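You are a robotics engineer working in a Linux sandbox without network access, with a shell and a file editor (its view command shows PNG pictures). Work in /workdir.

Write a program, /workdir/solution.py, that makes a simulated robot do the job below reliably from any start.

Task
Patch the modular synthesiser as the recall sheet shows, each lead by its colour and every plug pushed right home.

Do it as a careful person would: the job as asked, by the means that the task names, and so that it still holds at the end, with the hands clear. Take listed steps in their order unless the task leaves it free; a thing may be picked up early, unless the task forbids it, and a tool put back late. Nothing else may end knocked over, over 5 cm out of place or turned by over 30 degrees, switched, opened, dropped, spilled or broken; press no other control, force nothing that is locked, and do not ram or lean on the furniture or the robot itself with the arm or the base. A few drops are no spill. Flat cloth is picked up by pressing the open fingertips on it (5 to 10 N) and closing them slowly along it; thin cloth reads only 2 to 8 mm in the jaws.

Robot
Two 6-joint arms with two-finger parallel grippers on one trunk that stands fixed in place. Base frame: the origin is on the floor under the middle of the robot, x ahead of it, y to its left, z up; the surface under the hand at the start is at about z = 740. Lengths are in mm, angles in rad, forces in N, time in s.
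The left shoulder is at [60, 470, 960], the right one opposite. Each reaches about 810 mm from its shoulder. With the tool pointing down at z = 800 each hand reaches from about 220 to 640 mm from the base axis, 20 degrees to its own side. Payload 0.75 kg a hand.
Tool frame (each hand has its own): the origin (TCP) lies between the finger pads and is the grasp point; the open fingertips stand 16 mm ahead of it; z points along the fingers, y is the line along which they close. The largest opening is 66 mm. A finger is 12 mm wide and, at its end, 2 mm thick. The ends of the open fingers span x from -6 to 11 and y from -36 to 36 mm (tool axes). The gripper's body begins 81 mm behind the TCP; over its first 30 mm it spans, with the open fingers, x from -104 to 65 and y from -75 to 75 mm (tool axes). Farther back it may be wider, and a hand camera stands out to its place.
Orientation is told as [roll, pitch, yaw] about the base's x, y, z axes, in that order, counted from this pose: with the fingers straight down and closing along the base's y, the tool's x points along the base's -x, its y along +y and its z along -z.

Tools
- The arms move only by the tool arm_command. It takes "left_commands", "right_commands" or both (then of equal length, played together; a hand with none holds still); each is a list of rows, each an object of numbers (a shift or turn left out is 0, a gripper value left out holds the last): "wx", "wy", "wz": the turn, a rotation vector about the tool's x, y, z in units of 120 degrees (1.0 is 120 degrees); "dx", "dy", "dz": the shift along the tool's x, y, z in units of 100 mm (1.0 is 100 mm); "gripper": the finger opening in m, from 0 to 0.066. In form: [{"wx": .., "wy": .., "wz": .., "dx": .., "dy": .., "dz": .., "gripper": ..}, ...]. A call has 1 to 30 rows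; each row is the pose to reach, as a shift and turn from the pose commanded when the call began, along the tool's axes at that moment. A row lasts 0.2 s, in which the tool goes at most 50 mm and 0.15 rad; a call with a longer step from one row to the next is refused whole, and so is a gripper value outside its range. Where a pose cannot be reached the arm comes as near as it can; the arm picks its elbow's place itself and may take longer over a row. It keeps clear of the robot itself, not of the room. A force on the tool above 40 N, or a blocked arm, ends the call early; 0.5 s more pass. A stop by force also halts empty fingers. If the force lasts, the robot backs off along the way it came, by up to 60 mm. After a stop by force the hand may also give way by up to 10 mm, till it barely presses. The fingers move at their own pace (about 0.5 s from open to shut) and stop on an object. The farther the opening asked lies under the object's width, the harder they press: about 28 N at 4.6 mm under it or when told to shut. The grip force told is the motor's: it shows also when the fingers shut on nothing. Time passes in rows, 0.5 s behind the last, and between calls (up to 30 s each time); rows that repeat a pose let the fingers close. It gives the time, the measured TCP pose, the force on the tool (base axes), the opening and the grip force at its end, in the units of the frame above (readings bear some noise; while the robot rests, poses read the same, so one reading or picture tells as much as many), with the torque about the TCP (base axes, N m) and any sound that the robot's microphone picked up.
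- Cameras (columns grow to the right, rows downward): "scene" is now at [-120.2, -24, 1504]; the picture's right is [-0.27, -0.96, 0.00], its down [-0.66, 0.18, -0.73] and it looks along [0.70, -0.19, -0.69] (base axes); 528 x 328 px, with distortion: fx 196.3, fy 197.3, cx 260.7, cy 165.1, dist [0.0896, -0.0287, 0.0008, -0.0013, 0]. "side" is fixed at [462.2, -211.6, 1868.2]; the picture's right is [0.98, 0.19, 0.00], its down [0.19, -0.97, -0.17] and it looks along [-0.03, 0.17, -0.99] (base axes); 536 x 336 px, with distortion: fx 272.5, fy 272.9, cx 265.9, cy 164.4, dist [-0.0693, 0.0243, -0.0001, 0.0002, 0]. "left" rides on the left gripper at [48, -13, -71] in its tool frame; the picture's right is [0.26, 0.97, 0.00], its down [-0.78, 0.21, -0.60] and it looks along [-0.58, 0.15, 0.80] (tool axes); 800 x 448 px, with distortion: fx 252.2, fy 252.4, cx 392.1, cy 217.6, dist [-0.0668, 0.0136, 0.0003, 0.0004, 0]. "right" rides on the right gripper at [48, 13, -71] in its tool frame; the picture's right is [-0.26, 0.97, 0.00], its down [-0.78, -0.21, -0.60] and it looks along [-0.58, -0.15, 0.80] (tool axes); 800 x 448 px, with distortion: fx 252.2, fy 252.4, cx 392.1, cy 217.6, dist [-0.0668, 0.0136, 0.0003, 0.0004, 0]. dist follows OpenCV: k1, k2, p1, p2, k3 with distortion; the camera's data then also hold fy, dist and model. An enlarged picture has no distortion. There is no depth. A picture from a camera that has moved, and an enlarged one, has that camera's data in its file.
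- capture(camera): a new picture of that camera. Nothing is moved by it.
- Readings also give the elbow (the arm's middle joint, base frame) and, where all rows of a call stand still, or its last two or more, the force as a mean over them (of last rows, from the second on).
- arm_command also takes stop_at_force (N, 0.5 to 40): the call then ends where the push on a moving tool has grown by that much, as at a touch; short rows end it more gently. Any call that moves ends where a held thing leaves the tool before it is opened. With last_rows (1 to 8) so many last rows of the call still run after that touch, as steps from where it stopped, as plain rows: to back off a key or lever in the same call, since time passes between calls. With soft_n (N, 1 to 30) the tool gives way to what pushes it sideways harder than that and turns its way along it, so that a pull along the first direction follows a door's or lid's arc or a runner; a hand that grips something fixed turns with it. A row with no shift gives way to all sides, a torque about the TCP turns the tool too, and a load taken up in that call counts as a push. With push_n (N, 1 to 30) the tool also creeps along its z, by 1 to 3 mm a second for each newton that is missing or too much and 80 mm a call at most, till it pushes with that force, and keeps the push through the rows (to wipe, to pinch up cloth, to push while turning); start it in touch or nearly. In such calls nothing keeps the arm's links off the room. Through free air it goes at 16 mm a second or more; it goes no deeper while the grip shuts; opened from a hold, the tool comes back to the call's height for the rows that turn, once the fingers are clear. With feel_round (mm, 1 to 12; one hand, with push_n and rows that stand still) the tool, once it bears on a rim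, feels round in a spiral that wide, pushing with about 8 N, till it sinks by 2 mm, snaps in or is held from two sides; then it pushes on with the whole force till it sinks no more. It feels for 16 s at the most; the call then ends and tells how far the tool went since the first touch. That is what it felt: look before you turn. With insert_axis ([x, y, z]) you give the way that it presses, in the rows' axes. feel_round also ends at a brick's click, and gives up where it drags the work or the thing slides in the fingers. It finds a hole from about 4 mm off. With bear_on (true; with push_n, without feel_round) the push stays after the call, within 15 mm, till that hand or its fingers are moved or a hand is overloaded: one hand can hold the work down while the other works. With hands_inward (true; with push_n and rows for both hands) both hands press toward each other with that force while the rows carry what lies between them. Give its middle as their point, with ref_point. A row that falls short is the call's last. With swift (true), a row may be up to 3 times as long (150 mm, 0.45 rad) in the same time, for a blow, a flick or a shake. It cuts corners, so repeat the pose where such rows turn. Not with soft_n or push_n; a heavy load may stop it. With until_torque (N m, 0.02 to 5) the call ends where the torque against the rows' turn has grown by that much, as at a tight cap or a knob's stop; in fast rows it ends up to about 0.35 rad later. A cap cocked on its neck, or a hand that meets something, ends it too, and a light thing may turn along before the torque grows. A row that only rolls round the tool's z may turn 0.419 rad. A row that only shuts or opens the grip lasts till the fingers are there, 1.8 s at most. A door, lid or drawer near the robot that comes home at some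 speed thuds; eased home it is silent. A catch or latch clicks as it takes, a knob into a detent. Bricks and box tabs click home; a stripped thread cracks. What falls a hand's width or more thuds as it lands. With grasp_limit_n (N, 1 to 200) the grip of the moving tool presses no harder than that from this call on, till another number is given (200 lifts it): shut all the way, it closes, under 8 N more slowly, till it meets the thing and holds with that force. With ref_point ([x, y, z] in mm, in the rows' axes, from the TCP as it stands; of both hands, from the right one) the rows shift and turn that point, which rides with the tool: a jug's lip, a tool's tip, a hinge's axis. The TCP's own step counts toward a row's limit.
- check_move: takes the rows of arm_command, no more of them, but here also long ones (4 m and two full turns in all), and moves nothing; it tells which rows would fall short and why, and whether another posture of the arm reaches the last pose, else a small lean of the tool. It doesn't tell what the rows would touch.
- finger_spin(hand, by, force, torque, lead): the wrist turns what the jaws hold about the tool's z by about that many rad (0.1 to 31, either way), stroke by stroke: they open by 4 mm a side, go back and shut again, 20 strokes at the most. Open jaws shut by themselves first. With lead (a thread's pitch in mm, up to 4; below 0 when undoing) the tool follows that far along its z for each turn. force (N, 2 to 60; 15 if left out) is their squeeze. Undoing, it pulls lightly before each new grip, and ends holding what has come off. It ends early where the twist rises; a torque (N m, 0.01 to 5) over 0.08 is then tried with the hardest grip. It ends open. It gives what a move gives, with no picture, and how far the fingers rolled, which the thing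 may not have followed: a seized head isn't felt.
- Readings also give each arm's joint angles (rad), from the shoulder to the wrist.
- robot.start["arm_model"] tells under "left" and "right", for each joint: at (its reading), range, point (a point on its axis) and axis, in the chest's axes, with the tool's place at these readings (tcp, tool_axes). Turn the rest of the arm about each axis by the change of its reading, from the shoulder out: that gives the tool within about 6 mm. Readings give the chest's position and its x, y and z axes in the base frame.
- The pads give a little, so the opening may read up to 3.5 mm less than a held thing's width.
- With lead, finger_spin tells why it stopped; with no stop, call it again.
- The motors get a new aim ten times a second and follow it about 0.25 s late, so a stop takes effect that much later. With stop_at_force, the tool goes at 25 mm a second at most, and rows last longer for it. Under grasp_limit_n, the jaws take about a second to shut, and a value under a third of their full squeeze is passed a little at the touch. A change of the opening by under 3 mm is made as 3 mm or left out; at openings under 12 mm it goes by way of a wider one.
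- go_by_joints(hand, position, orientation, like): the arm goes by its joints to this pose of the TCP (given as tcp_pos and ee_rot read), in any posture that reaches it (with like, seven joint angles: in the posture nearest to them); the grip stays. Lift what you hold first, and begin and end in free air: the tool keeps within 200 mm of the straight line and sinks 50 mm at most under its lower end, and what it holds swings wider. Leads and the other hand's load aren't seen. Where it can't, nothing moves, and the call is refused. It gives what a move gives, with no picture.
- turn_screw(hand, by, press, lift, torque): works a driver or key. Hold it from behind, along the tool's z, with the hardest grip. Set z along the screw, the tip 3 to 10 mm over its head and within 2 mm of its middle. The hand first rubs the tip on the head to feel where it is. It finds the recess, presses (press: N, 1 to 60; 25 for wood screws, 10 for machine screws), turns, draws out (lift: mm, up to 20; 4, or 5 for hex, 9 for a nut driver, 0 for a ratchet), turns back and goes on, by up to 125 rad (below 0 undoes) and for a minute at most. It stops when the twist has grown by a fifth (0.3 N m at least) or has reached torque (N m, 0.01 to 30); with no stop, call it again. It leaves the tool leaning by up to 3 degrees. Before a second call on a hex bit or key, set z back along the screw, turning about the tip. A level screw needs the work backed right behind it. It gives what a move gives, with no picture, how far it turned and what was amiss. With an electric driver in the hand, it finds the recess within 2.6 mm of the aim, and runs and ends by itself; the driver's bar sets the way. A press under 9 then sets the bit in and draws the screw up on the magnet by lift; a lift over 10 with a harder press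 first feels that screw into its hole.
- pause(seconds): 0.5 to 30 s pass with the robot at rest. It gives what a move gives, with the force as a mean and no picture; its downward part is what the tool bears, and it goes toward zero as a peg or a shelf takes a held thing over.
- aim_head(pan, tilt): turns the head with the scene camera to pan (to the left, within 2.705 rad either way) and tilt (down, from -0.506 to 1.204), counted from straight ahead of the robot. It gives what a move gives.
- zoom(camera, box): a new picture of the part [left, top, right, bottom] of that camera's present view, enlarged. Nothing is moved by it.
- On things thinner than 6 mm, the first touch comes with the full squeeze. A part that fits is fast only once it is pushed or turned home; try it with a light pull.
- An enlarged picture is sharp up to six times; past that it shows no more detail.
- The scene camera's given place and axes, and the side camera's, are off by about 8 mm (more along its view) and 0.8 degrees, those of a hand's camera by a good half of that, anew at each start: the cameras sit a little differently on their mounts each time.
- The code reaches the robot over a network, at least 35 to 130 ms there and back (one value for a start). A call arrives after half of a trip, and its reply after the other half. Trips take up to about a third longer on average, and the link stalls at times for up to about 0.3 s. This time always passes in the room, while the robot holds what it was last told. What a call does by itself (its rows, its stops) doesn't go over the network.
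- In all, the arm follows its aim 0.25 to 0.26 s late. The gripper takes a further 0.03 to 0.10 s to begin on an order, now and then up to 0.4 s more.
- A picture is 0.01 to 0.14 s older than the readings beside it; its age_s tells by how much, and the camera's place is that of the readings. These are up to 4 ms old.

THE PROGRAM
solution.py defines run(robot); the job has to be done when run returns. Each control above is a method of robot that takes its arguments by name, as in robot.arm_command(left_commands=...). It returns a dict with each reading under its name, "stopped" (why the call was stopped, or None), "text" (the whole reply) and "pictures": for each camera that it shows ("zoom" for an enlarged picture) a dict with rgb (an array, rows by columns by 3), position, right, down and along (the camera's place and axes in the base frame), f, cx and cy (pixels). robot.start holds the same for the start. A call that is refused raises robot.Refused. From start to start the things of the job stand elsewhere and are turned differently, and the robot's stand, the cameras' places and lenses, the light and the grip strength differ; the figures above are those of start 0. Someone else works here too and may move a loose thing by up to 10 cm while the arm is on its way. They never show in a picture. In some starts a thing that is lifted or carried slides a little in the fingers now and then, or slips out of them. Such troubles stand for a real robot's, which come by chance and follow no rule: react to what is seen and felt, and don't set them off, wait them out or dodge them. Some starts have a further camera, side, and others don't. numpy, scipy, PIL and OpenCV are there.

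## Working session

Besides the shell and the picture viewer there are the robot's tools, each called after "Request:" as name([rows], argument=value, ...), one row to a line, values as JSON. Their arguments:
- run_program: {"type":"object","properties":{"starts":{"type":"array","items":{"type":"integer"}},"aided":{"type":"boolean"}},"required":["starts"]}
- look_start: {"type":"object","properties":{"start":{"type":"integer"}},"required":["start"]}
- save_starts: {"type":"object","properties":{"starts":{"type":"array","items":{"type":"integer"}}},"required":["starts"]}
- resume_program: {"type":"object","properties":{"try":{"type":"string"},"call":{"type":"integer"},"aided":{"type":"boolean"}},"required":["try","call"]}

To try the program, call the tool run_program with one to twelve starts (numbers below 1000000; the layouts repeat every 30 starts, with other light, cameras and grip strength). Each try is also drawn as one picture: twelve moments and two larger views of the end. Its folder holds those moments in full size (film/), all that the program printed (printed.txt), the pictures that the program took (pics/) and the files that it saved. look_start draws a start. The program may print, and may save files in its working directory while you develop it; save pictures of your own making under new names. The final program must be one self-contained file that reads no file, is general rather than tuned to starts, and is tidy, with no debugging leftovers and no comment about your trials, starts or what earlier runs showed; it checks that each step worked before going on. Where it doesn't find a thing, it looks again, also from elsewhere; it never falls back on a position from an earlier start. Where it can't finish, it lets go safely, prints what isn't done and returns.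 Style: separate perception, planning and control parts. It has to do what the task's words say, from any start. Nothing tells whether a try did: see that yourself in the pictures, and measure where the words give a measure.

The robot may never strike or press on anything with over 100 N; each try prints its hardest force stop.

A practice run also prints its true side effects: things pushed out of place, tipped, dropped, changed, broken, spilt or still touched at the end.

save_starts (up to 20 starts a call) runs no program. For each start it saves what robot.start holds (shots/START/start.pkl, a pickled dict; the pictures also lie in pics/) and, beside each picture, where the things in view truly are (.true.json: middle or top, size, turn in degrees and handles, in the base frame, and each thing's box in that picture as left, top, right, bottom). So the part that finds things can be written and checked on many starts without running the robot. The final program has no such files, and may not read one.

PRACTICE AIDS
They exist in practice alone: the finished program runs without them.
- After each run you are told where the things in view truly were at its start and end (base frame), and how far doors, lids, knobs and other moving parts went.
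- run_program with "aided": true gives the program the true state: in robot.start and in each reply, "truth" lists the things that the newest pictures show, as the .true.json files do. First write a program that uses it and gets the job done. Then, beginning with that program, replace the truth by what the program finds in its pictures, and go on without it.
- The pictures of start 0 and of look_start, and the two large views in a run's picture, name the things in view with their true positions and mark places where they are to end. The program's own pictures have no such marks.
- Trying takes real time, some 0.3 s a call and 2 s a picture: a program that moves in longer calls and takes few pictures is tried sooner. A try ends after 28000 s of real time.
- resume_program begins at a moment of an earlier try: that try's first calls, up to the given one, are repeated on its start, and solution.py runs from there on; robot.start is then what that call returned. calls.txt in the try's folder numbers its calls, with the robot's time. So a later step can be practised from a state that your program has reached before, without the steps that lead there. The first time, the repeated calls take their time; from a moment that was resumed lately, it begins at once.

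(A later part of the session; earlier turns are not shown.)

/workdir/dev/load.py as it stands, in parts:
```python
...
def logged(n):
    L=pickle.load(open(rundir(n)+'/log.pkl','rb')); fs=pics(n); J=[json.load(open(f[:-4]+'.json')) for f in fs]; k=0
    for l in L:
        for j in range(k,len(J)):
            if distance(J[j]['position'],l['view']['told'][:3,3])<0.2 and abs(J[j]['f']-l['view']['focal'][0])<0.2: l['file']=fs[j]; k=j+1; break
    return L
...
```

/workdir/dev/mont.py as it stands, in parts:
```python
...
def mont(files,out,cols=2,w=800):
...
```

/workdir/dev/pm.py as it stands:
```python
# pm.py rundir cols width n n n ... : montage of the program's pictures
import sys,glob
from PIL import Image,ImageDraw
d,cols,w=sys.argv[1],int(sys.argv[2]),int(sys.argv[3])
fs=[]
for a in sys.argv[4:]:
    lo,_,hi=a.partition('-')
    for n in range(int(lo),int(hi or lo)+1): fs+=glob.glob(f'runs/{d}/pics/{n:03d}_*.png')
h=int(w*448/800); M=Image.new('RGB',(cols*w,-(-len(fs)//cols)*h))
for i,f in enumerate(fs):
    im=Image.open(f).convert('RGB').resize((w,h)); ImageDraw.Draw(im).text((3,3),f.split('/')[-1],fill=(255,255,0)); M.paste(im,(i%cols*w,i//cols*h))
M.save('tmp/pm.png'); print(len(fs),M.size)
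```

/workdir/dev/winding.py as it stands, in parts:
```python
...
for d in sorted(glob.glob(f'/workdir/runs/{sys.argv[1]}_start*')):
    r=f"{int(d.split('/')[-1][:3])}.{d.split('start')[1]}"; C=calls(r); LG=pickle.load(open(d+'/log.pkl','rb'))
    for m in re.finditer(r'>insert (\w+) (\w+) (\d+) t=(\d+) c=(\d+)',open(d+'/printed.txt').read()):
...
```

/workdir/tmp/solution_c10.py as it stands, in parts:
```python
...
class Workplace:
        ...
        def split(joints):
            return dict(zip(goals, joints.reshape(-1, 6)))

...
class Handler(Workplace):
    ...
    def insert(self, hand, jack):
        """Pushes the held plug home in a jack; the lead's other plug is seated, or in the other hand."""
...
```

```bash
cd /workdir && cat src/e_plug.py; cat src/k_room.py
```

```text
# --------------------------------------------------------------------------------------------------
# Perception: colours and plugs
# --------------------------------------------------------------------------------------------------

# hue in degrees, its tolerance, least saturation
HUES = {"red": (-3.0, 12.0, 0.7), "yellow": (-56.0, 9.0, 0.95), "green": (-127.0, 25.0, 0.35),
        "blue": (148.0, 22.0, 0.5), "purple": (85.0, 22.0, 0.33)}
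COLOURS = (*HUES, "white")

# A plug's outline: distance from the pin's tip, radius.
PIN_LENGTH, PIN_RADIUS, BARREL_END, BARREL_RADIUS, PLUG_LENGTH = 29.4, 3.0, 61.8, 7.0, 74.0
CABLE_LENGTH, CABLE_BEND = 345.0, 34.0
GOOD_FIT = 0.55  # the least share of a plug's outline that has to lie on edges in the picture
PROFILE = np.array([(0.0, 1.8), (1.5, PIN_RADIUS), (PIN_LENGTH, PIN_RADIUS), (PIN_LENGTH, 6.05), (30.9, BARREL_RADIUS),
                    (BARREL_END, BARREL_RADIUS), (65.6, 4.4), (PLUG_LENGTH, 3.3)])


def hue_and_saturation(logs):
    """Hue and saturation from the logarithms of red, green and blue; both are free of brightness."""
    red, blue = logs[..., 0] - logs[..., 1], logs[..., 2] - logs[..., 1]
    u, v = red - blue / 2, blue * np.sqrt(0.75)
    return np.arctan2(v, u), np.hypot(u, v)


def likeness(rgb, colour):
    """How much pixels look like a lead of this colour, from 0 to 1."""
    angle, saturation = hue_and_saturation(np.log(np.asarray(rgb, np.float32) + 4.0))
    brightest = np.max(rgb, axis=-1)
    if colour == "white":
        return ramp(saturation, 0.3, 0.15) * ramp(brightest, 70.0, 130.0)
    hue, tolerance, least = HUES[colour]
    off = np.abs(wrap(angle - deg(hue))) / deg(tolerance)
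    return ramp(off, 1.4, 0.8) * ramp(saturation, 0.8 * least, 1.1 * least) * ramp(brightest, 14.0, 26.0)


@dataclass
class Plug:
    """A plug's pin tip, and its axis from the tip toward the cable."""
    tip: np.ndarray
    axis: np.ndarray

    def at(self, along):
        return self.tip + np.multiply.outer(along, self.axis)

    def moved(self, matrix):
        return Plug(apply(matrix, self.tip), matrix[:3, :3] @ self.axis)

    def varied(self, five):
        """The plug shifted, and tilted about its barrel."""
        axis = unit(basis(self.axis) @ [five[3], five[4], 1.0])
        return Plug(self.at(40.0) + five[:3] - 40.0 * axis, axis)


# Where a plug's outline is traced: along both its sides, and round three rims (distance, radius, facing, angles).
SIDE_SPOTS = np.r_[np.arange(4.0, 25.0, 3.0), np.arange(32.0, 61.0, 2.4), 62.7, 63.7, 64.7, 68.0, 70.5, 73.0]
RIMS = ((*PROFILE[0], -1, deg([-50, -20, 20, 50])), (*PROFILE[3], -1, deg([-65, -55, -45, -35, 35, 45, 55, 65])),
        (*PROFILE[-1], 1, deg([-45, -15, 15, 45])))
OUTLINE_SPOTS = np.concatenate([SIDE_SPOTS, SIDE_SPOTS] + [np.full(len(rim[3]), rim[0]) for rim in RIMS])
ON_PIN = OUTLINE_SPOTS < PIN_LENGTH


def plug_outline(plug, eye):
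    """Points of the plug's outline as seen from the eye, and the outward directions there."""
    along, radius = np.tile(SIDE_SPOTS, 2), np.tile(np.interp(SIDE_SPOTS, *PROFILE.T), 2)
    slope = (np.interp(along + 0.1, *PROFILE.T) - radius) / 0.1
    depth = (plug.tip - eye) @ plug.axis
    away = plug.tip - eye - depth * plug.axis
    cosine = np.clip((slope * (depth + along) - radius) / np.linalg.norm(away), -0.95, 0.95)
    sine = np.sqrt(1 - cosine ** 2) * np.repeat([1, -1], len(SIDE_SPOTS))
    away, side = unit(away), unit(np.cross(plug.axis, away))
    radial = np.outer(cosine, away) + np.outer(sine, side)
    points, outward = [plug.at(along) + radius[:, None] * radial], [radial - np.outer(slope, plug.axis)]
    for rim_along, rim_radius, facing, angles in RIMS:
        radial = np.outer(np.cos(angles), away * -facing * np.sign(depth + rim_along)) + np.outer(np.sin(angles), side)
        points.append(plug.at(rim_along) + rim_radius * radial)
        normal = np.cross(np.cross(plug.axis, radial), points[-1] - eye)
        outward.append(normal * facing * np.sign(normal @ plug.axis)[:, None])
    return np.vstack(points), unit(np.vstack(outward))


class EdgeFinder:
    """Finds what may be a plug's edges in a view, near those of a guess."""

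    def __init__(self, view, colour):
        self.view = view
        self.image = cv2.GaussianBlur(np.sqrt(view.rgb + 4.0), (0, 0), 0.8)
        self.colour = colour
        self.rarity = 0.0 if colour == "white" else 0.8  # walls, paper and pins look white too

    def find(self, plug, reach):
        """For each point of the outline its pixel, its normal, and the offsets (mm) and strengths of some edges."""
        points, outward = plug_outline(plug, self.view.eye)
        pixels = self.view.project(points)
        along = self.view.project(points + 0.1 * np.cross(unit(points - self.view.eye), outward)) - pixels
        along /= np.maximum(np.linalg.norm(along, axis=1, keepdims=True), 1e-9)
        normals = np.c_[along[:, 1], -along[:, 0]]
        normals *= np.sign(np.sum(normals * (self.view.project(points + 0.1 * outward) - pixels), axis=1))[:, None]
        scale = self.view.scale_at(plug.at(40.0))
        inset, half = max(round(2.6 * scale), 4), math.ceil(2 * max(reach * scale, 2.0))
        steps = np.arange(-half - inset, half + inset + 1) / 2
        lines = pixels[:, None] + steps[None, :, None] * normals[:, None]
        spread = np.where(np.arange(len(points)) < 2 * len(SIDE_SPOTS), 0.5, 0.2)[:, None, None] * scale * along[:, None]
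        profile = np.mean([sample(self.image, lines + share * spread) for share in (-1.5, -0.5, 0.5, 1.5)], axis=0)

        def beside(values, offset):
            return values[:, inset + offset:len(steps) - inset + offset]

        step = np.linalg.norm(beside(profile, 2) - beside(profile, -2), axis=2)
        like = likeness(np.maximum(profile ** 2 - 4.0, 0.0), self.colour)
        inside, outside = np.maximum(beside(like, -inset), beside(like, -inset // 2)), beside(like, max(inset // 2, 4))
        unlike_inside, unlike_outside = 1.0 - self.rarity * inside, 1.0 - self.rarity * outside
        fitting = np.select([ON_PIN[:, None], OUTLINE_SPOTS[:, None] == PLUG_LENGTH],
                            [0.6 * unlike_inside * unlike_outside, 0.6 * inside], (0.3 + 0.7 * inside) * unlike_outside)
        peaks = (step[:, 1:-1] >= step[:, :-2]) & (step[:, 1:-1] > step[:, 2:])
        strength = (ramp(step, 0.25, 1.2) * fitting)[:, 1:-1] * peaks * self.view.shows(points, 3.0)[:, None]
        places = steps[inset + 1:-inset - 1] + peak_offset(step[:, :-2], step[:, 1:-1], step[:, 2:]).clip(-1, 1) / 2
        best = np.argsort(-strength, axis=1)[:, :5]
        return pixels, normals / scale, np.take_along_axis(places, best, 1) / scale, np.take_along_axis(strength, best, 1)


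def linearised(plug, errors):
    """The errors of a plug, and their slopes along its five freedoms."""
    now = errors(plug)
    return now, np.array([(errors(plug.varied(step)) - now) / step.sum() for step in np.diag([0.01] * 3 + [0.0002] * 2)]).T


def of_other_colour(view, plug, colour):
    """Whether a plug's barrel clearly looks like that of another lead."""
    side = unit(np.cross(plug.axis, plug.at(45.0) - view.eye))
    rgb = sample(view.rgb, view.project(plug.at(np.arange(33.0, 61.0, 2.0))[:, None] + np.outer([-3.5, 0.0, 3.5], side)))
    return max(likeness(rgb, other).mean() for other in COLOURS) > likeness(rgb, colour).mean() + 0.3


def fit_plug(view, colour, guess, prior, reaches=(4.0, 3.0, 1.5), with_pin=True):
    """Draws a guess onto the plug's edges; returns the plug and the share of its outline that lies on edges."""
    finder, plug, counted = EdgeFinder(view, colour), guess, ~ON_PIN | with_pin
    finest = max(0.11, 0.35 / view.scale_at(plug.at(40.0)))
    for reach in reaches:
        pixels, normals, offsets, strengths = finder.find(plug, reach)
        strengths *= counted[:, None]
        _, slopes = linearised(plug, lambda p: np.sum((view.project(plug_outline(p, view.eye)[0]) - pixels) * normals, axis=1))
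        misfit, pulls = linearised(plug, prior)
        stiffness = pulls.T @ pulls
        scatter = np.linalg.cholesky(np.linalg.inv(slopes.T @ slopes / len(slopes) / (0.25 * reach) ** 2 + stiffness))
        moves = np.random.default_rng(0).normal(size=(150, 5)) @ scatter.T * np.linspace(0.0, 1.3, 150)[:, None]
        for noise in np.r_[np.geomspace(max(0.1 * reach, finest), finest, 6), finest, finest]:
            support = strengths * np.exp(-0.5 * ((offsets - (moves @ slopes.T)[..., None]) / (1.5 * noise)) ** 2)
            weights = support / (support.sum(axis=2, keepdims=True) + 0.08) / (1.5 * noise) ** 2
            moves = np.linalg.solve((slopes.T * weights.sum(axis=2)[:, None]) @ slopes + stiffness,
                                    ((weights * offsets).sum(axis=2) @ slopes - misfit @ pulls)[..., None])[..., 0]
        best = np.argmax(np.log(support.sum(axis=2) + 0.08).sum(axis=1) - 0.5 * ((moves @ pulls.T + misfit) ** 2).sum(axis=1))
        plug = plug.varied(moves[best])
    if of_other_colour(view, plug, colour):
        return plug, 0.0
    shown = view.shows(plug_outline(plug, view.eye)[0], 3.0) & counted
    return plug, ramp(support[best].sum(axis=1), 0.03, 0.2).sum() / max(shown.sum(), counted.sum() / 2)


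def plug_pattern():
    """Spots round a plug's barrel (along, across) and how their colour speaks for or against it."""
    parts = [(np.arange(33, 60, 3.7), (-4.5, -1.5, 1.5, 4.5), 1.0), (np.arange(64, 84, 3), (0,), 0.3),
             (np.arange(32, 62, 5), (-10.5, 10.5), -0.8), (np.arange(68, 82, 4), (-7.5, 7.5), -0.3),
             ((18, 21.5, 25), (-5.5, 5.5), -0.4), ((10, 15, 20, 25), (0,), -0.2)]
    spots = [(along - 45.0, across, weight / len(alongs) / len(acrosses))
             for alongs, acrosses, weight in parts for along in alongs for across in acrosses]
    return np.array(spots)[:, :2], np.array(spots)[:, 2]


def sketch_plugs(view, colour, frame, half_x, half_y):
    """Rough plugs that lie on the x-y plane of a frame, found by their colour; the likeliest first."""
    xs, ys = np.arange(-half_x, half_x), np.arange(-half_y, half_y)
    flat = view.flatten(likeness(view.rgb, colour).astype(np.float32), frame, xs, ys)
    thick = cv2.blur(flat, (7, 7)) - 0.7 * cv2.blur(flat, (41, 41))
    places = np.argwhere(thick[::2, ::2] > 0.3) * 2
    places = places[np.argsort(-thick[tuple(places.T)])[:4000]]
    if not len(places):
        return []
    flat, (spots, weights), angles = cv2.GaussianBlur(flat, (0, 0), 1.0), plug_pattern(), deg(np.arange(0, 360, 7.5))
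    merits = np.array([sample(flat, (places[:, None] + spots @ turn_z(-angle)[:2, :2])[..., ::-1]) @ weights for angle in angles])
    found, best = [], merits.max(axis=0)
    while best.max() > 0.8 and len(found) < 4:
        place, angle = places[np.argmax(best)], angles[np.argmax(merits[:, np.argmax(best)])]
        axis = frame[:3, :3] @ heading(angle)
        found.append(Plug(apply(frame, [*(place + [xs[0], ys[0]]), 0.0]) - 45.0 * axis, axis))
        best[(np.abs((places - place) @ turn_z(angle)[:2, :2]) < [35.0, 11.0]).all(axis=1)] = 0.0
    return found


def near_guess(guess, shift, tilt):
    """A prior that holds a plug's barrel within about so many mm, and its axis within so many rad, of a guess."""
    return lambda plug: np.r_[(plug.at(45.0) - guess.at(45.0)) / shift, (plug.axis - guess.axis) / tilt]


def in_fingers(tool, held, shift, tilt):
    """A prior that holds a plug midway between the fingers, and near a given place in the tool frame."""
    def errors(plug):
        plug = plug.moved(into)
        return np.r_[(plug.at(spot) - held.at(spot) * [1, 0, 1]) / [shift, 0.5, shift],
                     (plug.axis - held.axis * [1, 0, 1]) / [tilt, 0.012, tilt]]
    into, spot = inverse(tool), grip_spot(held)
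    return errors


def grip_spot(held):
    """How far from its tip the fingers hold a plug that is given in the tool frame."""
    return held.tip[0] / -held.axis[0]


def lying_plugs(view, colour, middle, half):
    """The plugs of a colour that lie on a level top, within so many mm (x, y) of a place on it."""
    plugs = []
    for guess in sketch_plugs(view, colour, pose(place=middle + BARREL_RADIUS * UP), *half):
        plug, share = fit_plug(view, colour, guess, near_guess(guess, np.array([5.0, 5.0, 1.0]), np.array([0.2, 0.2, 0.04])))
        if share > GOOD_FIT:
            plugs.append(plug)
    return plugs


def outline_kernels():
    """Weights over a plug's picture (1 mm cells) for edges along it, for edges across it, and for its colour."""
    along, across = np.mgrid[-3:88, -9:10].astype(float)
    radius = np.interp(along, *PROFILE.T, left=-9.0, right=2.6)
    side, barrel = np.exp(-(np.abs(across) - radius) ** 2), (along > 33) & (along < 62) & (np.abs(across) < 5)
    ends = np.exp(-(along - PIN_LENGTH) ** 2) * (np.abs(across) < 7) + np.exp(-along ** 2) * (np.abs(across) < 3)
    return side / side.sum(), 0.4 * ends / ends.sum() - 0.5 * barrel / barrel.sum(), 0.6 * barrel / barrel.sum()


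def outlined_plugs(view, colour, guess, doubt):
    """Rough plugs round a guess, found by their edges; the likeliest first."""
    side = unit(np.cross(guess.at(45.0) - view.eye, guess.axis))
    frame = pose(np.c_[guess.axis, side, np.cross(guess.axis, side)], guess.at(45.0))
    image = cv2.GaussianBlur(view.rgb, (0, 0), max(0.4 * view.scale_at(guess.at(45.0)), 0.5))
    images = np.sqrt(image + 4.0), likeness(image, colour).astype(np.float32)
    sizes = np.exp(np.linspace(-1, 1, 5) * min(doubt / distance(view.eye, guess.at(45.0)), 0.4))
    reach, kernels, found = round(1.6 * doubt + 6), outline_kernels(), []
    xs, ys = np.arange(-48.0 - reach, 43.0 + reach), np.arange(-9.0 - reach, 10.0 + reach)
    for angle, size in itertools.product(deg(np.linspace(-1, 1, 11) * (12.0 + doubt / 2)), sizes):
        turned = frame @ pose(turn_z(angle))
        flat, like = (view.flatten(image, turned, size * xs, size * ys) for image in images)
        layers = [ramp(np.linalg.norm(np.gradient(flat, axis=axis), axis=2), 0.1, 0.6) for axis in (1, 0)] + [like]
        merits = sum(cv2.matchTemplate(layer.astype(np.float32), kernel.astype(np.float32), cv2.TM_CCORR)
                     for layer, kernel in zip(layers, kernels))
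        spot = np.subtract(np.unravel_index(np.argmax(merits), merits.shape), reach)
        barrel = view.eye + (apply(turned, [*size * spot, 0.0]) - view.eye) / size
        found.append((merits.max(), Plug(barrel - 45.0 * turned[:3, 0], turned[:3, 0])))
    plugs = []
    for _, plug in sorted(found, key=lambda item: -item[0]):
        if all(distance(plug.at(45.0), other.at(45.0)) > 8.0 for other in plugs):
            plugs.append(plug)
    return plugs[:4]


def find_plug(view, colour, guess, doubt):
    """The plug within about so many mm of a guess, and how well it fits."""
    plug, share = fit_plug(view, colour, guess, near_guess(guess, doubt, 0.03 * doubt))
    if share > 0.8 or (share > GOOD_FIT and doubt < 5.0):
        return plug, share
    fits = [fit_plug(view, colour, rough, near_guess(rough, doubt, 0.4), (5.0, 4.0, 3.0, 1.5))
            for rough in outlined_plugs(view, colour, guess, doubt)]
    return max([(plug, share + 0.03)] + fits, key=lambda fit: fit[1])


def standing_plug(view, colour, mouth):
    """The plug of this colour that stands in a jack, home or not; None if it does not show there."""
    fits = []
    for proud in (0.0, 6.0, 12.0, 18.0, 24.0):
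        guess = Plug(mouth + (proud - PIN_LENGTH) * UP, UP)
        fits.append(fit_plug(view, colour, guess, near_guess(guess, np.array([0.7, 0.7, 4.0]), 0.02), (4.0, 1.5), False))
    plug, share = max(fits, key=lambda fit: fit[1])
    note(f"standing {colour} {share:.2f}", plug.at(PIN_LENGTH) - mouth, np.degrees(plug.axis[:2]))
    return plug if share > GOOD_FIT else None


def lead_marks(view, colours, middle, half):
    """Where each lead lies on the desk, as points, and for each pair the area in which the second lies across the first."""
    frame, (xs, ys) = pose(place=[*middle[:2], TABLE_Z + 4.0]), (np.arange(-size, size) for size in half)
    masks = {colour: (view.flatten(likeness(view.rgb, colour).astype(np.float32), frame, xs, ys) > 0.5).astype(np.uint8)
             for colour in colours}
    disc = cv2.getStructuringElement(cv2.MORPH_ELLIPSE, (15, 15))
    bridged = {colour: cv2.morphologyEx(mask, cv2.MORPH_CLOSE, disc) for colour, mask in masks.items()}
    points = {colour: apply(frame, np.insert(np.argwhere(mask[::2, ::2]) * 2.0 - half, 2, 0.0, axis=1))
              for colour, mask in masks.items()}
    return points, collections.Counter({(under, over): int((bridged[under] & masks[over]).sum())
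                                        for under, over in itertools.permutations(colours, 2)})

# --------------------------------------------------------------------------------------------------
# Planning: what the arms must keep clear of (a body is a set of balls: x, y, z, radius)
# --------------------------------------------------------------------------------------------------

FINGER_BALLS = np.array([(3.0, 1.0, 12.5, 3.0), (4.5, 2.5, 3.0, 4.0), (7.0, 5.0, -9.0, 6.0), (11.0, 8.0, -24.0, 9.0),
                         (16.0, 12.0, -42.0, 12.0), (16.0, 14.0, -62.0, 14.0)])
BODY_BALLS = np.array([(x, y, -96.0, 16.0) for x in (-12.0, 12.0) for y in (-60.0, -30.0, 0.0, 30.0, 60.0)]
                      + [(-82.0, y, -120.0, 28.0) for y in (-8.0, 8.0)]
                      + [(-45.0, 0.0, -122.0, 20.0), (0.0, 0.0, -130.0, 36.0), (0.0, 0.0, -170.0, 36.0)])
FINGER_END, FINGERS = 8, 24  # so many of a hand's first balls make up the ends of its fingers, and the whole fingers
NO_BALLS = np.zeros((0, 4))
FAR = 5000.0
CASE_LOW, CASE_HIGH = np.array([-70.0, -181.0, -FAR]), np.array([108.0, 181.0, 0.0])  # in the panel frame
CABLE_GIVE = 10.0  # a cable may be brushed so far aside


@functools.lru_cache(maxsize=None)
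def hand_balls(sign, gap):
    """The gripper in its tool frame, fingertips first."""
    fingers = [ball * [x, y, 1, 1] + [0, y * gap / 2, 0, 0] for ball in FINGER_BALLS for x in (-1, 1) for y in (-1, 1)]
    return np.vstack([fingers, BODY_BALLS, [(52.0, 13.0 * sign, -88.0, 18.0)]])


def moved_balls(matrix, balls):
    return np.c_[apply(matrix, balls[:, :3]), balls[:, 3]]


def rod(start, end, radius, count):
    return np.c_[np.linspace(start, end, count), np.full(count, radius)]


def plug_balls(plug, first=3.0, last=PLUG_LENGTH):
    along = np.arange(first, last, 7.0)
    return np.c_[plug.at(along), np.interp(along, *PROFILE.T)]


def cable_balls(first, second):
    """Roughly how the cable arches between two plugs."""
    share = np.linspace(0.0, 1.0, 24)[:, None]
    blends = np.c_[(1 - share) ** 3, 3 * share * (1 - share) ** 2, 3 * share ** 2 * (1 - share), share ** 3]
    for reach in np.arange(40.0, 240.0, 20.0):
        curve = blends @ np.r_[first.at(PLUG_LENGTH + np.array([0, reach])), second.at(PLUG_LENGTH + np.array([reach, 0]))]
        if distance(curve[1:], curve[:-1]).sum() > CABLE_LENGTH - 15.0:
            break
    return np.c_[curve, np.full(len(curve), 3.0)]


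def dangling_balls(held):
    """How a lead's cable and other plug hang from a held plug."""
    out, lengths = heading(math.atan2(held.axis[1], held.axis[0])), np.linspace(0.0, CABLE_LENGTH + PLUG_LENGTH, 30)
    slopes = 4 * np.arctan(math.tan(angle_between(held.axis, -UP) / 4) * np.exp(-(lengths[1:] - lengths[1] / 2) / CABLE_BEND))
    curve = held.at(PLUG_LENGTH) + np.cumsum(np.outer(np.sin(slopes), out) - np.outer(np.cos(slopes), UP), axis=0) * lengths[1]
    return np.c_[curve, np.full(len(curve), 3.0)]


def hanging_plug(held):
    return Plug(dangling_balls(held)[-1, :3], UP)


def arm_balls(model, joints, gap, load=NO_BALLS):
    """An arm from its fingertips to its elbow, with what it holds (given in the tool frame)."""
    elbow, wrist, tool = model.chain(joints + model.offsets)
    hand = moved_balls(tool, np.vstack([hand_balls(model.sign, round(gap)), load]))
    return moved_balls(model.base, np.vstack([hand, rod(wrist, elbow, 38.0, 7)]))


def apart(balls, others):
    """The least gap between two bodies."""
    return (cdist(balls[:, :3], others[:, :3]) - balls[:, 3:] - others[:, 3]).min() if len(others) else np.inf


class Block:
    def __init__(self, low, high, frame=np.eye(4)):
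        self.middle, self.half = np.add(low, high) / 2, np.subtract(high, low) / 2
        self.into = inverse(frame)

    def gap(self, balls):
        beyond = np.abs(apply(self.into, balls[:, :3]) - self.middle) - self.half
        return (np.linalg.norm(np.maximum(beyond, 0), axis=1) + np.minimum(beyond.max(axis=1), 0) - balls[:, 3]).min()


class Room:
    """The furniture, and what is known so far of the things on the desk."""

    def __init__(self):
        self.panel = self.sheet = None
        self.seated, self.plugs, self.cables = {}, NO_BALLS, NO_BALLS
        self.blocks = {"stand": Block((-FAR, -FAR, 0), (200, FAR, 835)),
                       "wall": Block((-FAR, -FAR, 0), (FAR, -690, FAR)),
                       "partition": Block((900, -FAR, 0), (FAR, FAR, FAR)),
                       "synthesiser": Block((0, -400, 0), (FAR, 400, 830)),
                       "sheet": Block((540, -400, 0), (FAR, 400, 1000))}

    def set_panel(self, panel):
        self.panel = panel
        self.blocks["synthesiser"] = Block(CASE_LOW, CASE_HIGH, panel)
        self.blocks["knobs"] = Block((72, -155, -FAR), (98, 155, 22), panel)
        self.set_seated(None, None)

    def set_sheet(self, sheet):
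        """The sheet's face, and the prop behind it."""
        height, width = SHEET_HALF_SIZE
        self.sheet = sheet
        self.blocks["sheet"] = Block((-height, -width, -200.0), (height, width, 2.0), sheet)

    def jack(self, number):
        return apply(self.panel, JACKS[number])

    def runs_under_case(self, plug, margin):
        """Whether the cable of a plug on the desk heads in under the synthesiser, or to within a margin of it."""
        spots = apply(inverse(self.panel), plug.at(PLUG_LENGTH + np.arange(0.0, 170.0, 5.0)))
        return np.all((spots > CASE_LOW - margin) & (spots < CASE_HIGH + margin), axis=1).any()

    def foot_of_case(self, plug):
        """The point at the foot of the synthesiser that a plug's cable heads for."""
        spots = apply(inverse(self.panel), plug.at(PLUG_LENGTH + np.arange(0.0, 300.0, 5.0)))
        nearest = np.clip(spots, CASE_LOW, CASE_HIGH)
        return np.r_[apply(self.panel, nearest[np.argmin(distance(spots[:, :2], nearest[:, :2]))])[:2], TABLE_Z + 5.0]

    def plug_in(self, jack):
        return Plug(self.jack(jack) - PIN_LENGTH * UP, UP)

    def seated_balls(self, jacks):
        """The plugs in these jacks, with the stiff start of their cables."""
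        return np.vstack([NO_BALLS] + [plug_balls(self.plug_in(jack), 36.0, 100.0) for jack in jacks])

    def jacks_of(self, colour):
        return [jack for jack in self.seated if self.seated[jack] == colour]

    def set_seated(self, jack, colour):
        """Notes which lead sits in a jack; None for an empty one."""
        self.seated = {number: lead for number, lead in {**self.seated, jack: colour}.items() if lead}
        self.plugs = self.seated_balls(self.seated)
        self.cables = np.vstack([NO_BALLS] + [cable_balls(*map(self.plug_in, self.jacks_of(lead)))
                                              for lead in COLOURS if len(self.jacks_of(lead)) == 2])

    def clearance(self, balls, skip=()):
        gaps = [block.gap(balls) for name, block in self.blocks.items() if name not in skip]
        if "desk" not in skip:
            gaps.append((balls[:, 2] - balls[:, 3]).min() - TABLE_Z)
        if "plugs" not in skip:
            gaps += [apart(balls, self.plugs), max(apart(balls, self.cables), -5.0) + CABLE_GIVE]
        return min(gaps)


def find_route(start, goal, clearances, valid, rng, wanted=30.0, tries=200):
    """Postures from start to goal (joint vectors of one or both arms) that keep all of some gaps open, or None."""
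    def spread(corners):
        legs = [np.linspace(a, b, int(np.abs(b - a).max() / 0.05) + 2)[1:] for a, b in zip(corners, corners[1:])]
        return np.vstack(legs)

    def rate(vias):
        path = spread([start, *vias, goal])
        gaps, gone, left = np.array([clearances(joints) for joints in path])[:, matter], cdist(path, [start]), cdist(path, [goal])
        due = np.minimum(np.minimum(ends[0] + 150 * gone, ends[1] + 150 * left), wanted)
        lack = np.max(due - gaps, axis=1, initial=0.0)
        unsafe = np.any(gaps < np.minimum(ends[0] - 2.0 + 20 * gone, 4.0))
        return distance(path[1:], path[:-1]).sum() + np.sum((lack / 15.0) ** 2) + 5.0 * unsafe, lack.max(), unsafe, path

    ends = np.array([clearances(start), clearances(goal)])
    matter = (ends[0] != ends[1]) | (ends[0] > 10.0)  # a narrow gap between things that stay put is none of the route's business
    ends = ends[:, matter]
    if ends[1].min(initial=FAR) < 4.0:
        return None
    vias = np.linspace(start, goal, 4)[1:3]
    best = rate(vias)
    for _ in range(tries):
        if best[1] < 0.3 * wanted and not best[2]:
            break
        shifts = rng.normal(size=(1, len(start))) * rng.choice([0.08, 0.2, 0.45]) * (rng.random(len(start)) < 0.5)
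        other = vias + shifts * [[[1], [0]], [[0], [1]], [[1], [1]]][rng.integers(3)]
        if all(map(valid, other)) and (rating := rate(other))[0] < best[0]:
            vias, best = other, rating
    return None if best[2] else best[3]
```

```bash
cd /workdir && python3 dev/pm.py 063_start162 4 400 708-710 758-760 794-796 827-829 863-865 948-950 990-992 1027-1029; sed -n 200,260p src/d_panel.py; sed -n 1,24p src/c_view.py; sed -n 55,120p src/c_view.py
```

```text
23 (1600, 1344)
        return max(fits, key=lambda fit: fit[0])

    def find(self, view, panel):
        """The panel's frame as the view shows it, given where it was; None if too little of it shows."""
        fits = []
        for reach, most_yaw in ((10, 1.6), (self.REACH, 40.0)):
            _, frame = self.search(view, panel, reach, deg(np.arange(-most_yaw, most_yaw + 0.1, 1.6)), 2)
            fits.append(self.search(view, frame, 3, deg(np.arange(-1.25, 1.3, 0.25)), 1))
        (near_merit, near), (far_merit, far) = fits
        note(f"panel check {near_merit:.2f}", (near - panel)[:2, 3], *([f"{far_merit:.2f}", (far - panel)[:2, 3], np.degrees(gap_between(far, panel)[1]).round(1)] if far_merit > near_merit + 0.02 else [])) if far_merit > 0.2 else None
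        if far_merit > max(near_merit + 0.1, 0.33):  # the jacks' rows and columns look alike, so a shift has to be plain
            return far
        return near if near_merit > 0.25 else None


def fit_jack(view, panel, jack, reaches=(3.0, 2.0, 1.0, 0.5)):
    """The middle of a jack from the edges of its ring, and the share of those edges that show."""
    angles = np.linspace(0, 2 * np.pi, 48, endpoint=False)
    radial = np.tile(np.c_[np.cos(angles), np.sin(angles), 0 * angles] @ panel[:3, :3].T, (2, 1))
    radius = np.repeat([RING_OUTER, RING_INNER], len(angles))[:, None]
    rising = np.repeat([-1.0, 1.0], len(angles))[:, None]
    image = cv2.GaussianBlur(view.rgb.mean(axis=2), (0, 0), 0.8)
    expected = apply(panel, JACKS[jack])
    rings = find_rings(view, pose(panel[:3, :3], expected), 26.0, 26.0, 0.5, 0.45)
    if not len(rings):
        return expected, 0.0
    middle = expected + panel[:3, :2] @ rings[np.argmax(rings[:, 2]), :2]
    scale = view.scale_at(middle)
    for reach in reaches:
        pixels = view.project(middle + radius * radial)
        along = view.project(middle + radius * radial + 0.1 * np.cross(UP, radial)) - pixels
        normals = unit(np.c_[-along[:, 1], along[:, 0]])
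        steps = np.arange(-1, 1.01, 0.05) * max(0.5 * reach * scale, 2.0)
        lines = pixels[:, None] + steps[None, :, None] * normals[:, None]
        step = rising * (sample(image, lines + normals[:, None]) - sample(image, lines - normals[:, None]))
        best, rows = 1 + np.argmax(step[:, 1:-1], axis=1), np.arange(len(step))
        fine = np.clip(peak_offset(*(step[rows, best + k] for k in (-1, 0, 1))), -1, 1)
        edges = pixels + (steps[best] + fine * (steps[1] - steps[0]))[:, None] * normals
        weights = ramp(step[rows, best], 3.0, 12.0)

        def misfits(place):
            return np.sum((view.project(place + radius * radial) - edges) * normals, axis=1) / scale

        middle = least_squares(lambda place: np.r_[weights * misfits(place) / (0.1 * reach), (place - expected)[2] / 2.0],
                               middle, loss="cauchy").x
    return middle, np.mean((np.abs(misfits(middle)) < 0.2) & (weights > 0.3))


# --------------------------------------------------------------------------------------------------
# Perception: pictures
# --------------------------------------------------------------------------------------------------

class View:
    """A picture with its lens and the pose of its camera (x right, y down, z along the view)."""

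    def __init__(self, picture):
        self.rgb = np.array(picture["rgb"], np.float32, order="C")
        self.size = np.array(self.rgb.shape[1::-1])
        self.focal = np.array([picture["f"], picture.get("fy") or picture["f"]], float)
        self.centre = np.array([picture["cx"], picture["cy"]], float)
        self.bend = np.zeros(5) if picture.get("dist") is None else np.asarray(picture["dist"], float)
        u, _, v = np.linalg.svd(np.c_[picture["right"], picture["down"], picture["along"]])
        self.told = pose(u @ v, picture["position"])
        self.camera = self.told
        self.joints = self.told_mount = None

    @property
    def eye(self):
        return self.camera[:3, 3]

    def project(self, points, camera=None):
        """Pixels of points; those behind the camera land far outside the picture."""
        half = size * np.clip(((high - low) / size).max(), 1 / 6, 1.0) / 2
        middle = np.clip((low + high) / 2, half, size - half)
        return [int(edge) for edge in np.r_[middle - half, middle + half].round()]

    def blank(self, frame, half_x, half_y):
        """Blackens a rectangle on the x-y plane of a frame."""
        steps = np.linspace(-1.0, 1.0, 40)
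        pixels = self.project(apply(frame, [(x * half_x, y * half_y, 0.0) for x in steps for y in steps]))
        if len(pixels := pixels[pixels[:, 0] > -1e4]):
            cv2.fillConvexPoly(self.rgb, cv2.convexHull(pixels.astype(np.int32)), (0, 0, 0))

    def flatten(self, image, frame, xs, ys):
        """The image as it lies on the x-y plane of a frame; rows follow xs, columns follow ys."""
        grid = np.stack(np.broadcast_arrays(xs[:, None], ys[None, :], 0.0), axis=-1)
        return sample(image, self.project(apply(frame, grid)))


def sample(image, pixels):
    """Image values at pixels (an array of two or three dimensions); zero outside the image."""
    pixels = np.asarray(pixels, np.float32)
    if pixels.ndim == 2:
        return sample(image, pixels[None])[0]
    return cv2.remap(image, pixels[..., 0], pixels[..., 1], cv2.INTER_LINEAR)


def peak_offset(before, at, after):
    return (after - before) / np.maximum(2 * (2 * at - before - after), 1e-9)
```

View /workdir/tmp/pm.png

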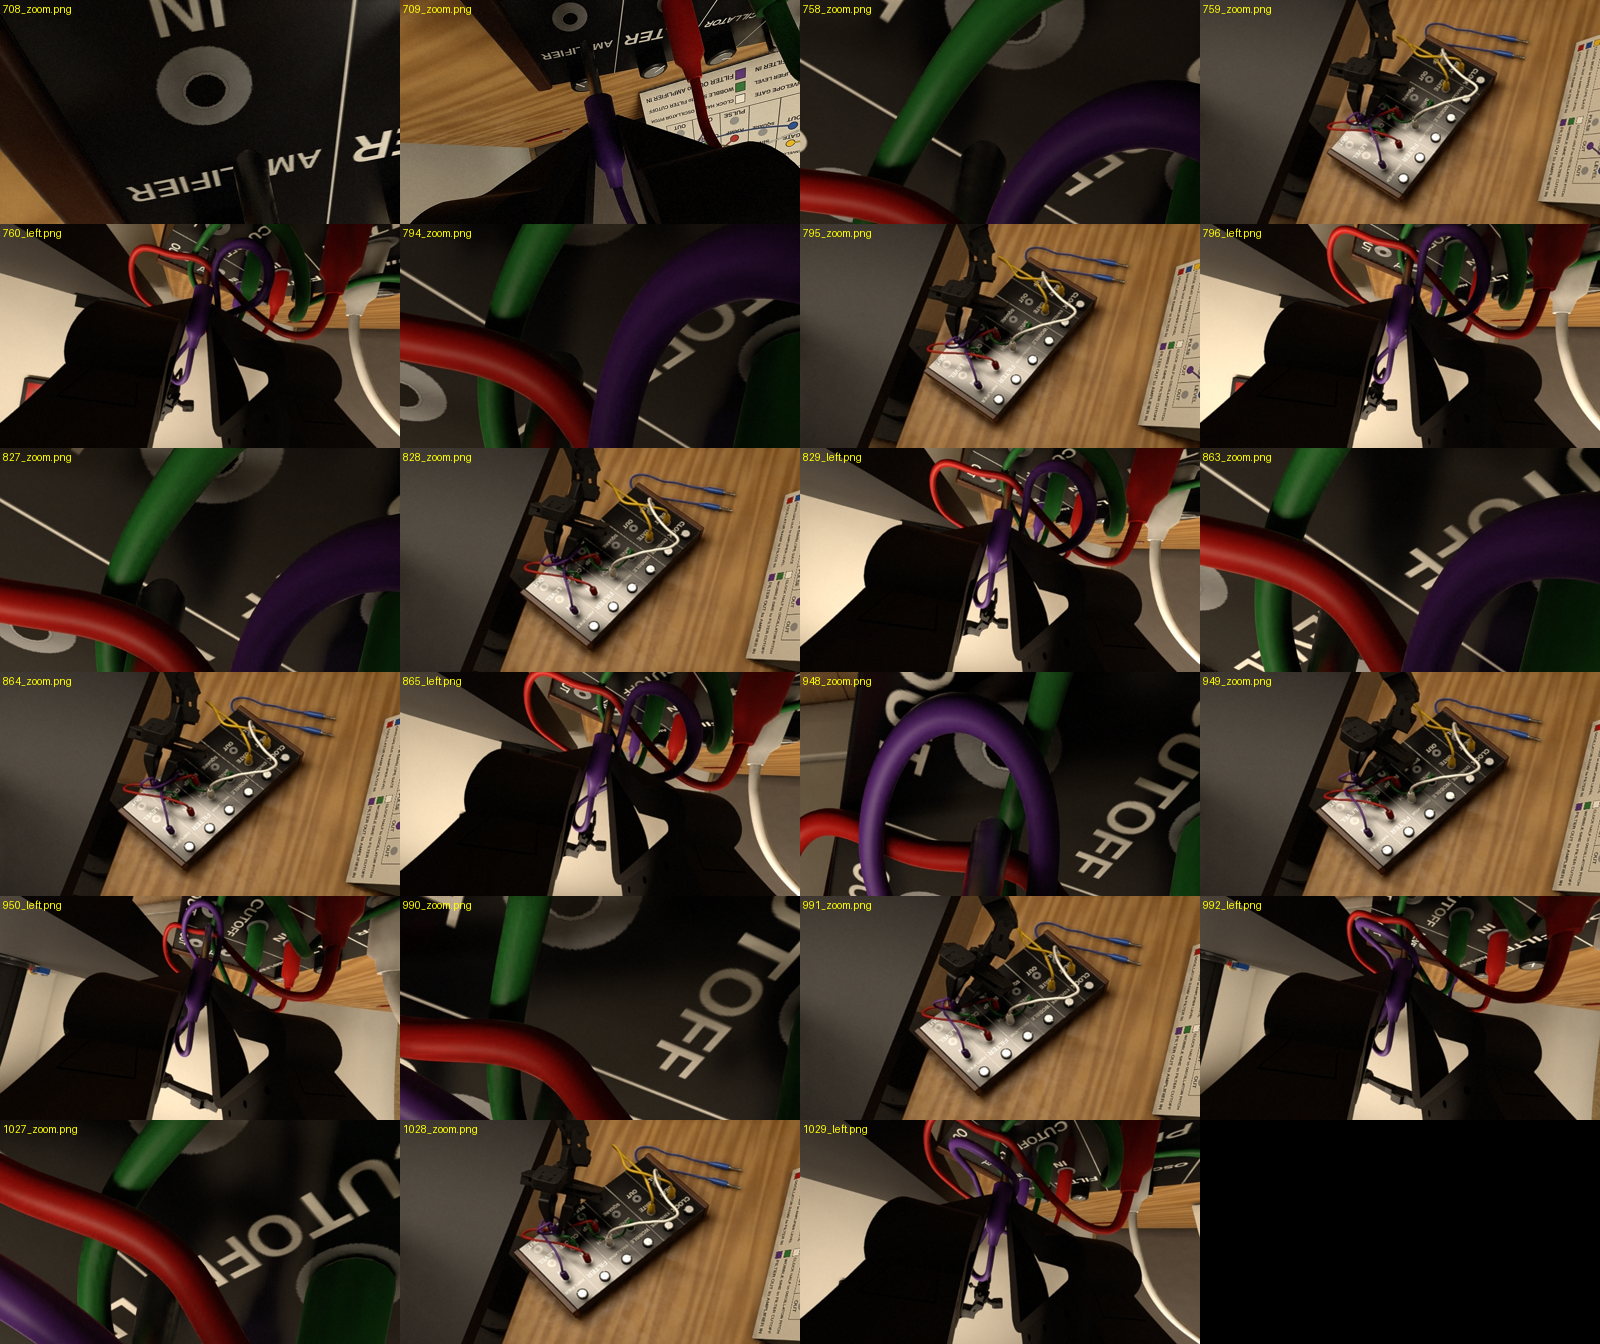

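```bash
cd /workdir; sed -n 236,285p src/o_hands.py
```

```text
    def hand_over(self, giver, grips):
        """Passes a plug to the other hand; the lead's other plug hangs free, or is seated."""
        taker, seated, options = self.other(giver), self.seated_end(), []
        onward = self.onward_posture(taker, grips[0], self.room.jacks_of(self.lead))
        self.rest(taker)
        for _ in range(260):
            axis = unit(self.rng.normal(size=3) + [-0.8, 0.0, 0.0])
            if seated is None:
                place = self.rng.uniform([300.0, -110.0, 1270.0], [460.0, 110.0, 1420.0])
                cost = (1420.0 - place[2]) / 100 + 2.0 * max(axis[2] + 0.2, 0.0)
            else:
                place = seated.tip + self.rng.uniform([-150.0, -200.0, 210.0], [90.0, 200.0, 330.0])
                cost = squeeze(slack(Plug(place - 45.0 * axis, axis), seated), 15.0, 60.0)
            plug, grip = Plug(place - 45.0 * axis, axis), grips[self.rng.integers(len(grips))]
            if cost < np.inf:
                gives = [(strain(giver.model, joints) + 0.15 * distance(joints, giver.joints), joints, tool)
                         for joints, tool in carries(giver.model, giver.held, plug, 20)]
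                takes = [(strain(taker.model, joints) + (0.0 if seated else wrong_side(taker.model, tool, grip)), joints, tool)
                         for joints, tool in carries(taker.model, grip, plug, 20)]
                options += [(cost + give[0] + take[0] + max(give[2][:3, 2] @ take[2][:3, 2], 0.0), give[1], take[2], grip)
                            for give in gives for take in takes if abs(give[2][:3, 1] @ take[2][:3, 1]) < 0.9
                            or give[2][:3, 2] @ take[2][:3, 2] < 0]

        def crush(give, tool, grip):
            way, body = self.way_in(taker, tool, OPENING), giver.balls(give)
            away = giver.model.posture(backed(giver.model.true_pose(give), 60.0), 0.1)
            if way < 10.0 or away is None or np.abs(away - give).max() > 0.6:
                return np.inf
            bare = arm_balls(giver.model, give, giver.gap)
            bodies = [arm_balls(taker.model, taker.model.posture(backed(tool, length)), OPENING) for length in (0, 50, STAND_OFF)]
            cable = (cable_balls(giver.plug(give), seated) if seated else dangling_balls(giver.plug(give)))[2:]
            take, others = taker.model.posture(tool), [seated] * 14
            return (winding(giver.model, giver.held, giver.joints, give, others)
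                    + winding(taker.model, grip, take, take if onward is None else onward, others)
                    + squeeze(min(way, self.room.clearance(body), self.room.clearance(giver.balls(away))), 10.0, 60.0)
                    + squeeze(min(apart(bare, balls) for balls in bodies), 3.0, 10.0)
                    + squeeze(min(apart(bare[FINGERS:], balls[FINGERS:]) for balls in bodies), 15.0, 50.0)
                    + squeeze(min(apart(cable, balls) for balls in (bare, *bodies)), -100.0, 15.0) * 20)

        give, tool, grip = self.choose(options, crush, f"pass the {self.lead} plug on")
        note("handover", giver.plug(give).at(45.0), giver.plug(give).axis)
        self.carry(giver, give)
        self.check_grip(giver)
        self.travel({taker: taker.model.posture(backed(tool, STAND_OFF))}, gap=OPENING)
        self.close_in(taker, self.see(taker, giver.plug(), 5.0), grip)
        self.let_go(giver)
        self.check_grip(taker)
        self.rest(giver)

    def let_go(self, hand, opening=OPENING, length=60.0):
```

```bash
cd /workdir && cat dev/snap.py; for d in runs/060* runs/063*; do echo "$d $(awk '/^>patch_lead/{printf "%s ", substr($2,1,1)}' $d/printed.txt) | $(awk '/>insert green/{printf "%s%s ", substr($3,1,1),$4; g=1} /azimuth/{if(g){printf "(%s) ",$2;g=0}} />hand_over green/{printf "HO "}' $d/printed.txt)"; done
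```

```text
# snapshots: run.start nth-snapshot-list
exec(open("/workdir/dev/load.py").read())
sys.path.insert(0,'/workdir'); from dev.mont import mont
ims=[]
for a in sys.argv[3:]:
    r,ts=a.split(':'); L=[l for l in logged(r) if l['tag']=='snap']
    for t in ts.split(','):
        cam='side' if t.endswith('s') else 'scene'; t=float(t.rstrip('s')); l=min([l for l in L if l['cam']==cam] or L,key=lambda l:abs(l['t']-t))
        im=cv2.imread(l['file']); im=(np.sqrt(im/255.)*265).clip(0,255).astype(np.uint8) if im.mean()<70 else im
        cv2.putText(im,f"{r} {l['what']} {l['t']:.0f}",(5,20),0,0.6,(0,255,255),2); ims.append(im)
mont(ims,'/workdir/tmp/m.png',int(sys.argv[1]),int(sys.argv[2]))
runs/060_start100 g y w r b b b p  | HO HO l4 (-92) r10 (-24) 
runs/060_start115 g y y y y y y w r b p  | HO l4 (-72) r10 (100) 
runs/060_start118 g g y r p p b w y  | HO HO HO l4 (-20) r10 (120) 
runs/060_start128 g g w r p b b b  | HO HO HO HO HO HO HO HO l4 (-16) r10 (112) 
runs/060_start129 y g w r b b p  | l4 (4) HO l10 (-24) 
runs/060_start132 g g y w r p b  | HO HO l4 (12) r10 (116) 
runs/060_start61 g y w r b p  | HO l4 (-28) r10 (112) 
runs/060_start63 g y w r b p p  | l10 (-92) HO l4 (-8) 
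runs/060_start65 g y y w r p p b y b  | l4 (-20) HO l10 (-84) 
runs/060_start67 g y w r b p  | l10 (-84) HO l4 (-92) 
runs/060_start71 g w r y b p  | l4 (-16) HO l10 (-40) 
runs/060_start74 y g w r b p p  | l10 (-88) HO l4 (12) 
runs/063_start122 w g g r p b y  | HO l4 (4) r10 (120) 
runs/063_start124 g y w r p b  | HO HO l4 (-32) r10 (96) 
runs/063_start125 g y w r b p  | l10 (-44) HO l4 (-20) 
runs/063_start126 y g w r b p  | HO l4 (-20) r10 (112) 
runs/063_start127 g y w r b p  | l10 (-84) HO l4 (-92) 
runs/063_start130 g g g y w r b b p  | l10 (-88) HO l4 (-96) 
runs/063_start135 g y w r b p  | l10 (-88) HO l4 (-96) 
runs/063_start136 y g w r p b  | l4 (12) HO l10 (-24) 
runs/063_start145 g y w r b p  | HO l4 (-32) r10 (100) 
runs/063_start148 g g y y y y y y y p y y y y y y y p r r  | HO HO l4 (-20) r10 (120) 
runs/063_start158 g g w r p b y  | HO HO l4 (-16) r10 (112) 
runs/063_start162 g g y w r p b b  | HO HO l4 (12) r10 (116) 
```

```bash
cd /workdir && cat > dev/gs.py <<'E'
# the panel from above after a lead, for many runs
exec(open("/workdir/dev/load.py").read())
import glob,subprocess
sys.path.insert(0,'/workdir'); from dev.mont import mont
what=sys.argv[1]; ims=[]
for d in sorted(glob.glob('/workdir/runs/06[03]*')):
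    r=f"{int(d.split('/')[-1][:3])}.{d.split('start')[1]}"
    L=[l for l in logged(r) if l['tag']=='snap' and l['what']==what and l['cam']=='scene']
    if not L: continue
    im=cv2.imread(L[-1]['file']); im=(np.sqrt(im/255.)*265).clip(0,255).astype(np.uint8)
    h,w=im.shape[:2]; im=im[int(.25*h):int(.85*h),int(.25*w):int(.75*w)]; im=cv2.resize(im,(400,280))
    txt=open(d+'/printed.txt').read().split('\n'); s=' '.join(l.split()[2][0]+l.split()[3] for l in txt if '>insert green' in l)
    cv2.putText(im,f"{r} {s}",(5,20),0,0.7,(0,255,255),2); ims.append(im)
mont(ims,'/workdir/tmp/m.png',6,320)
E
python3 dev/gs.py green
```

```text
(no output)
```

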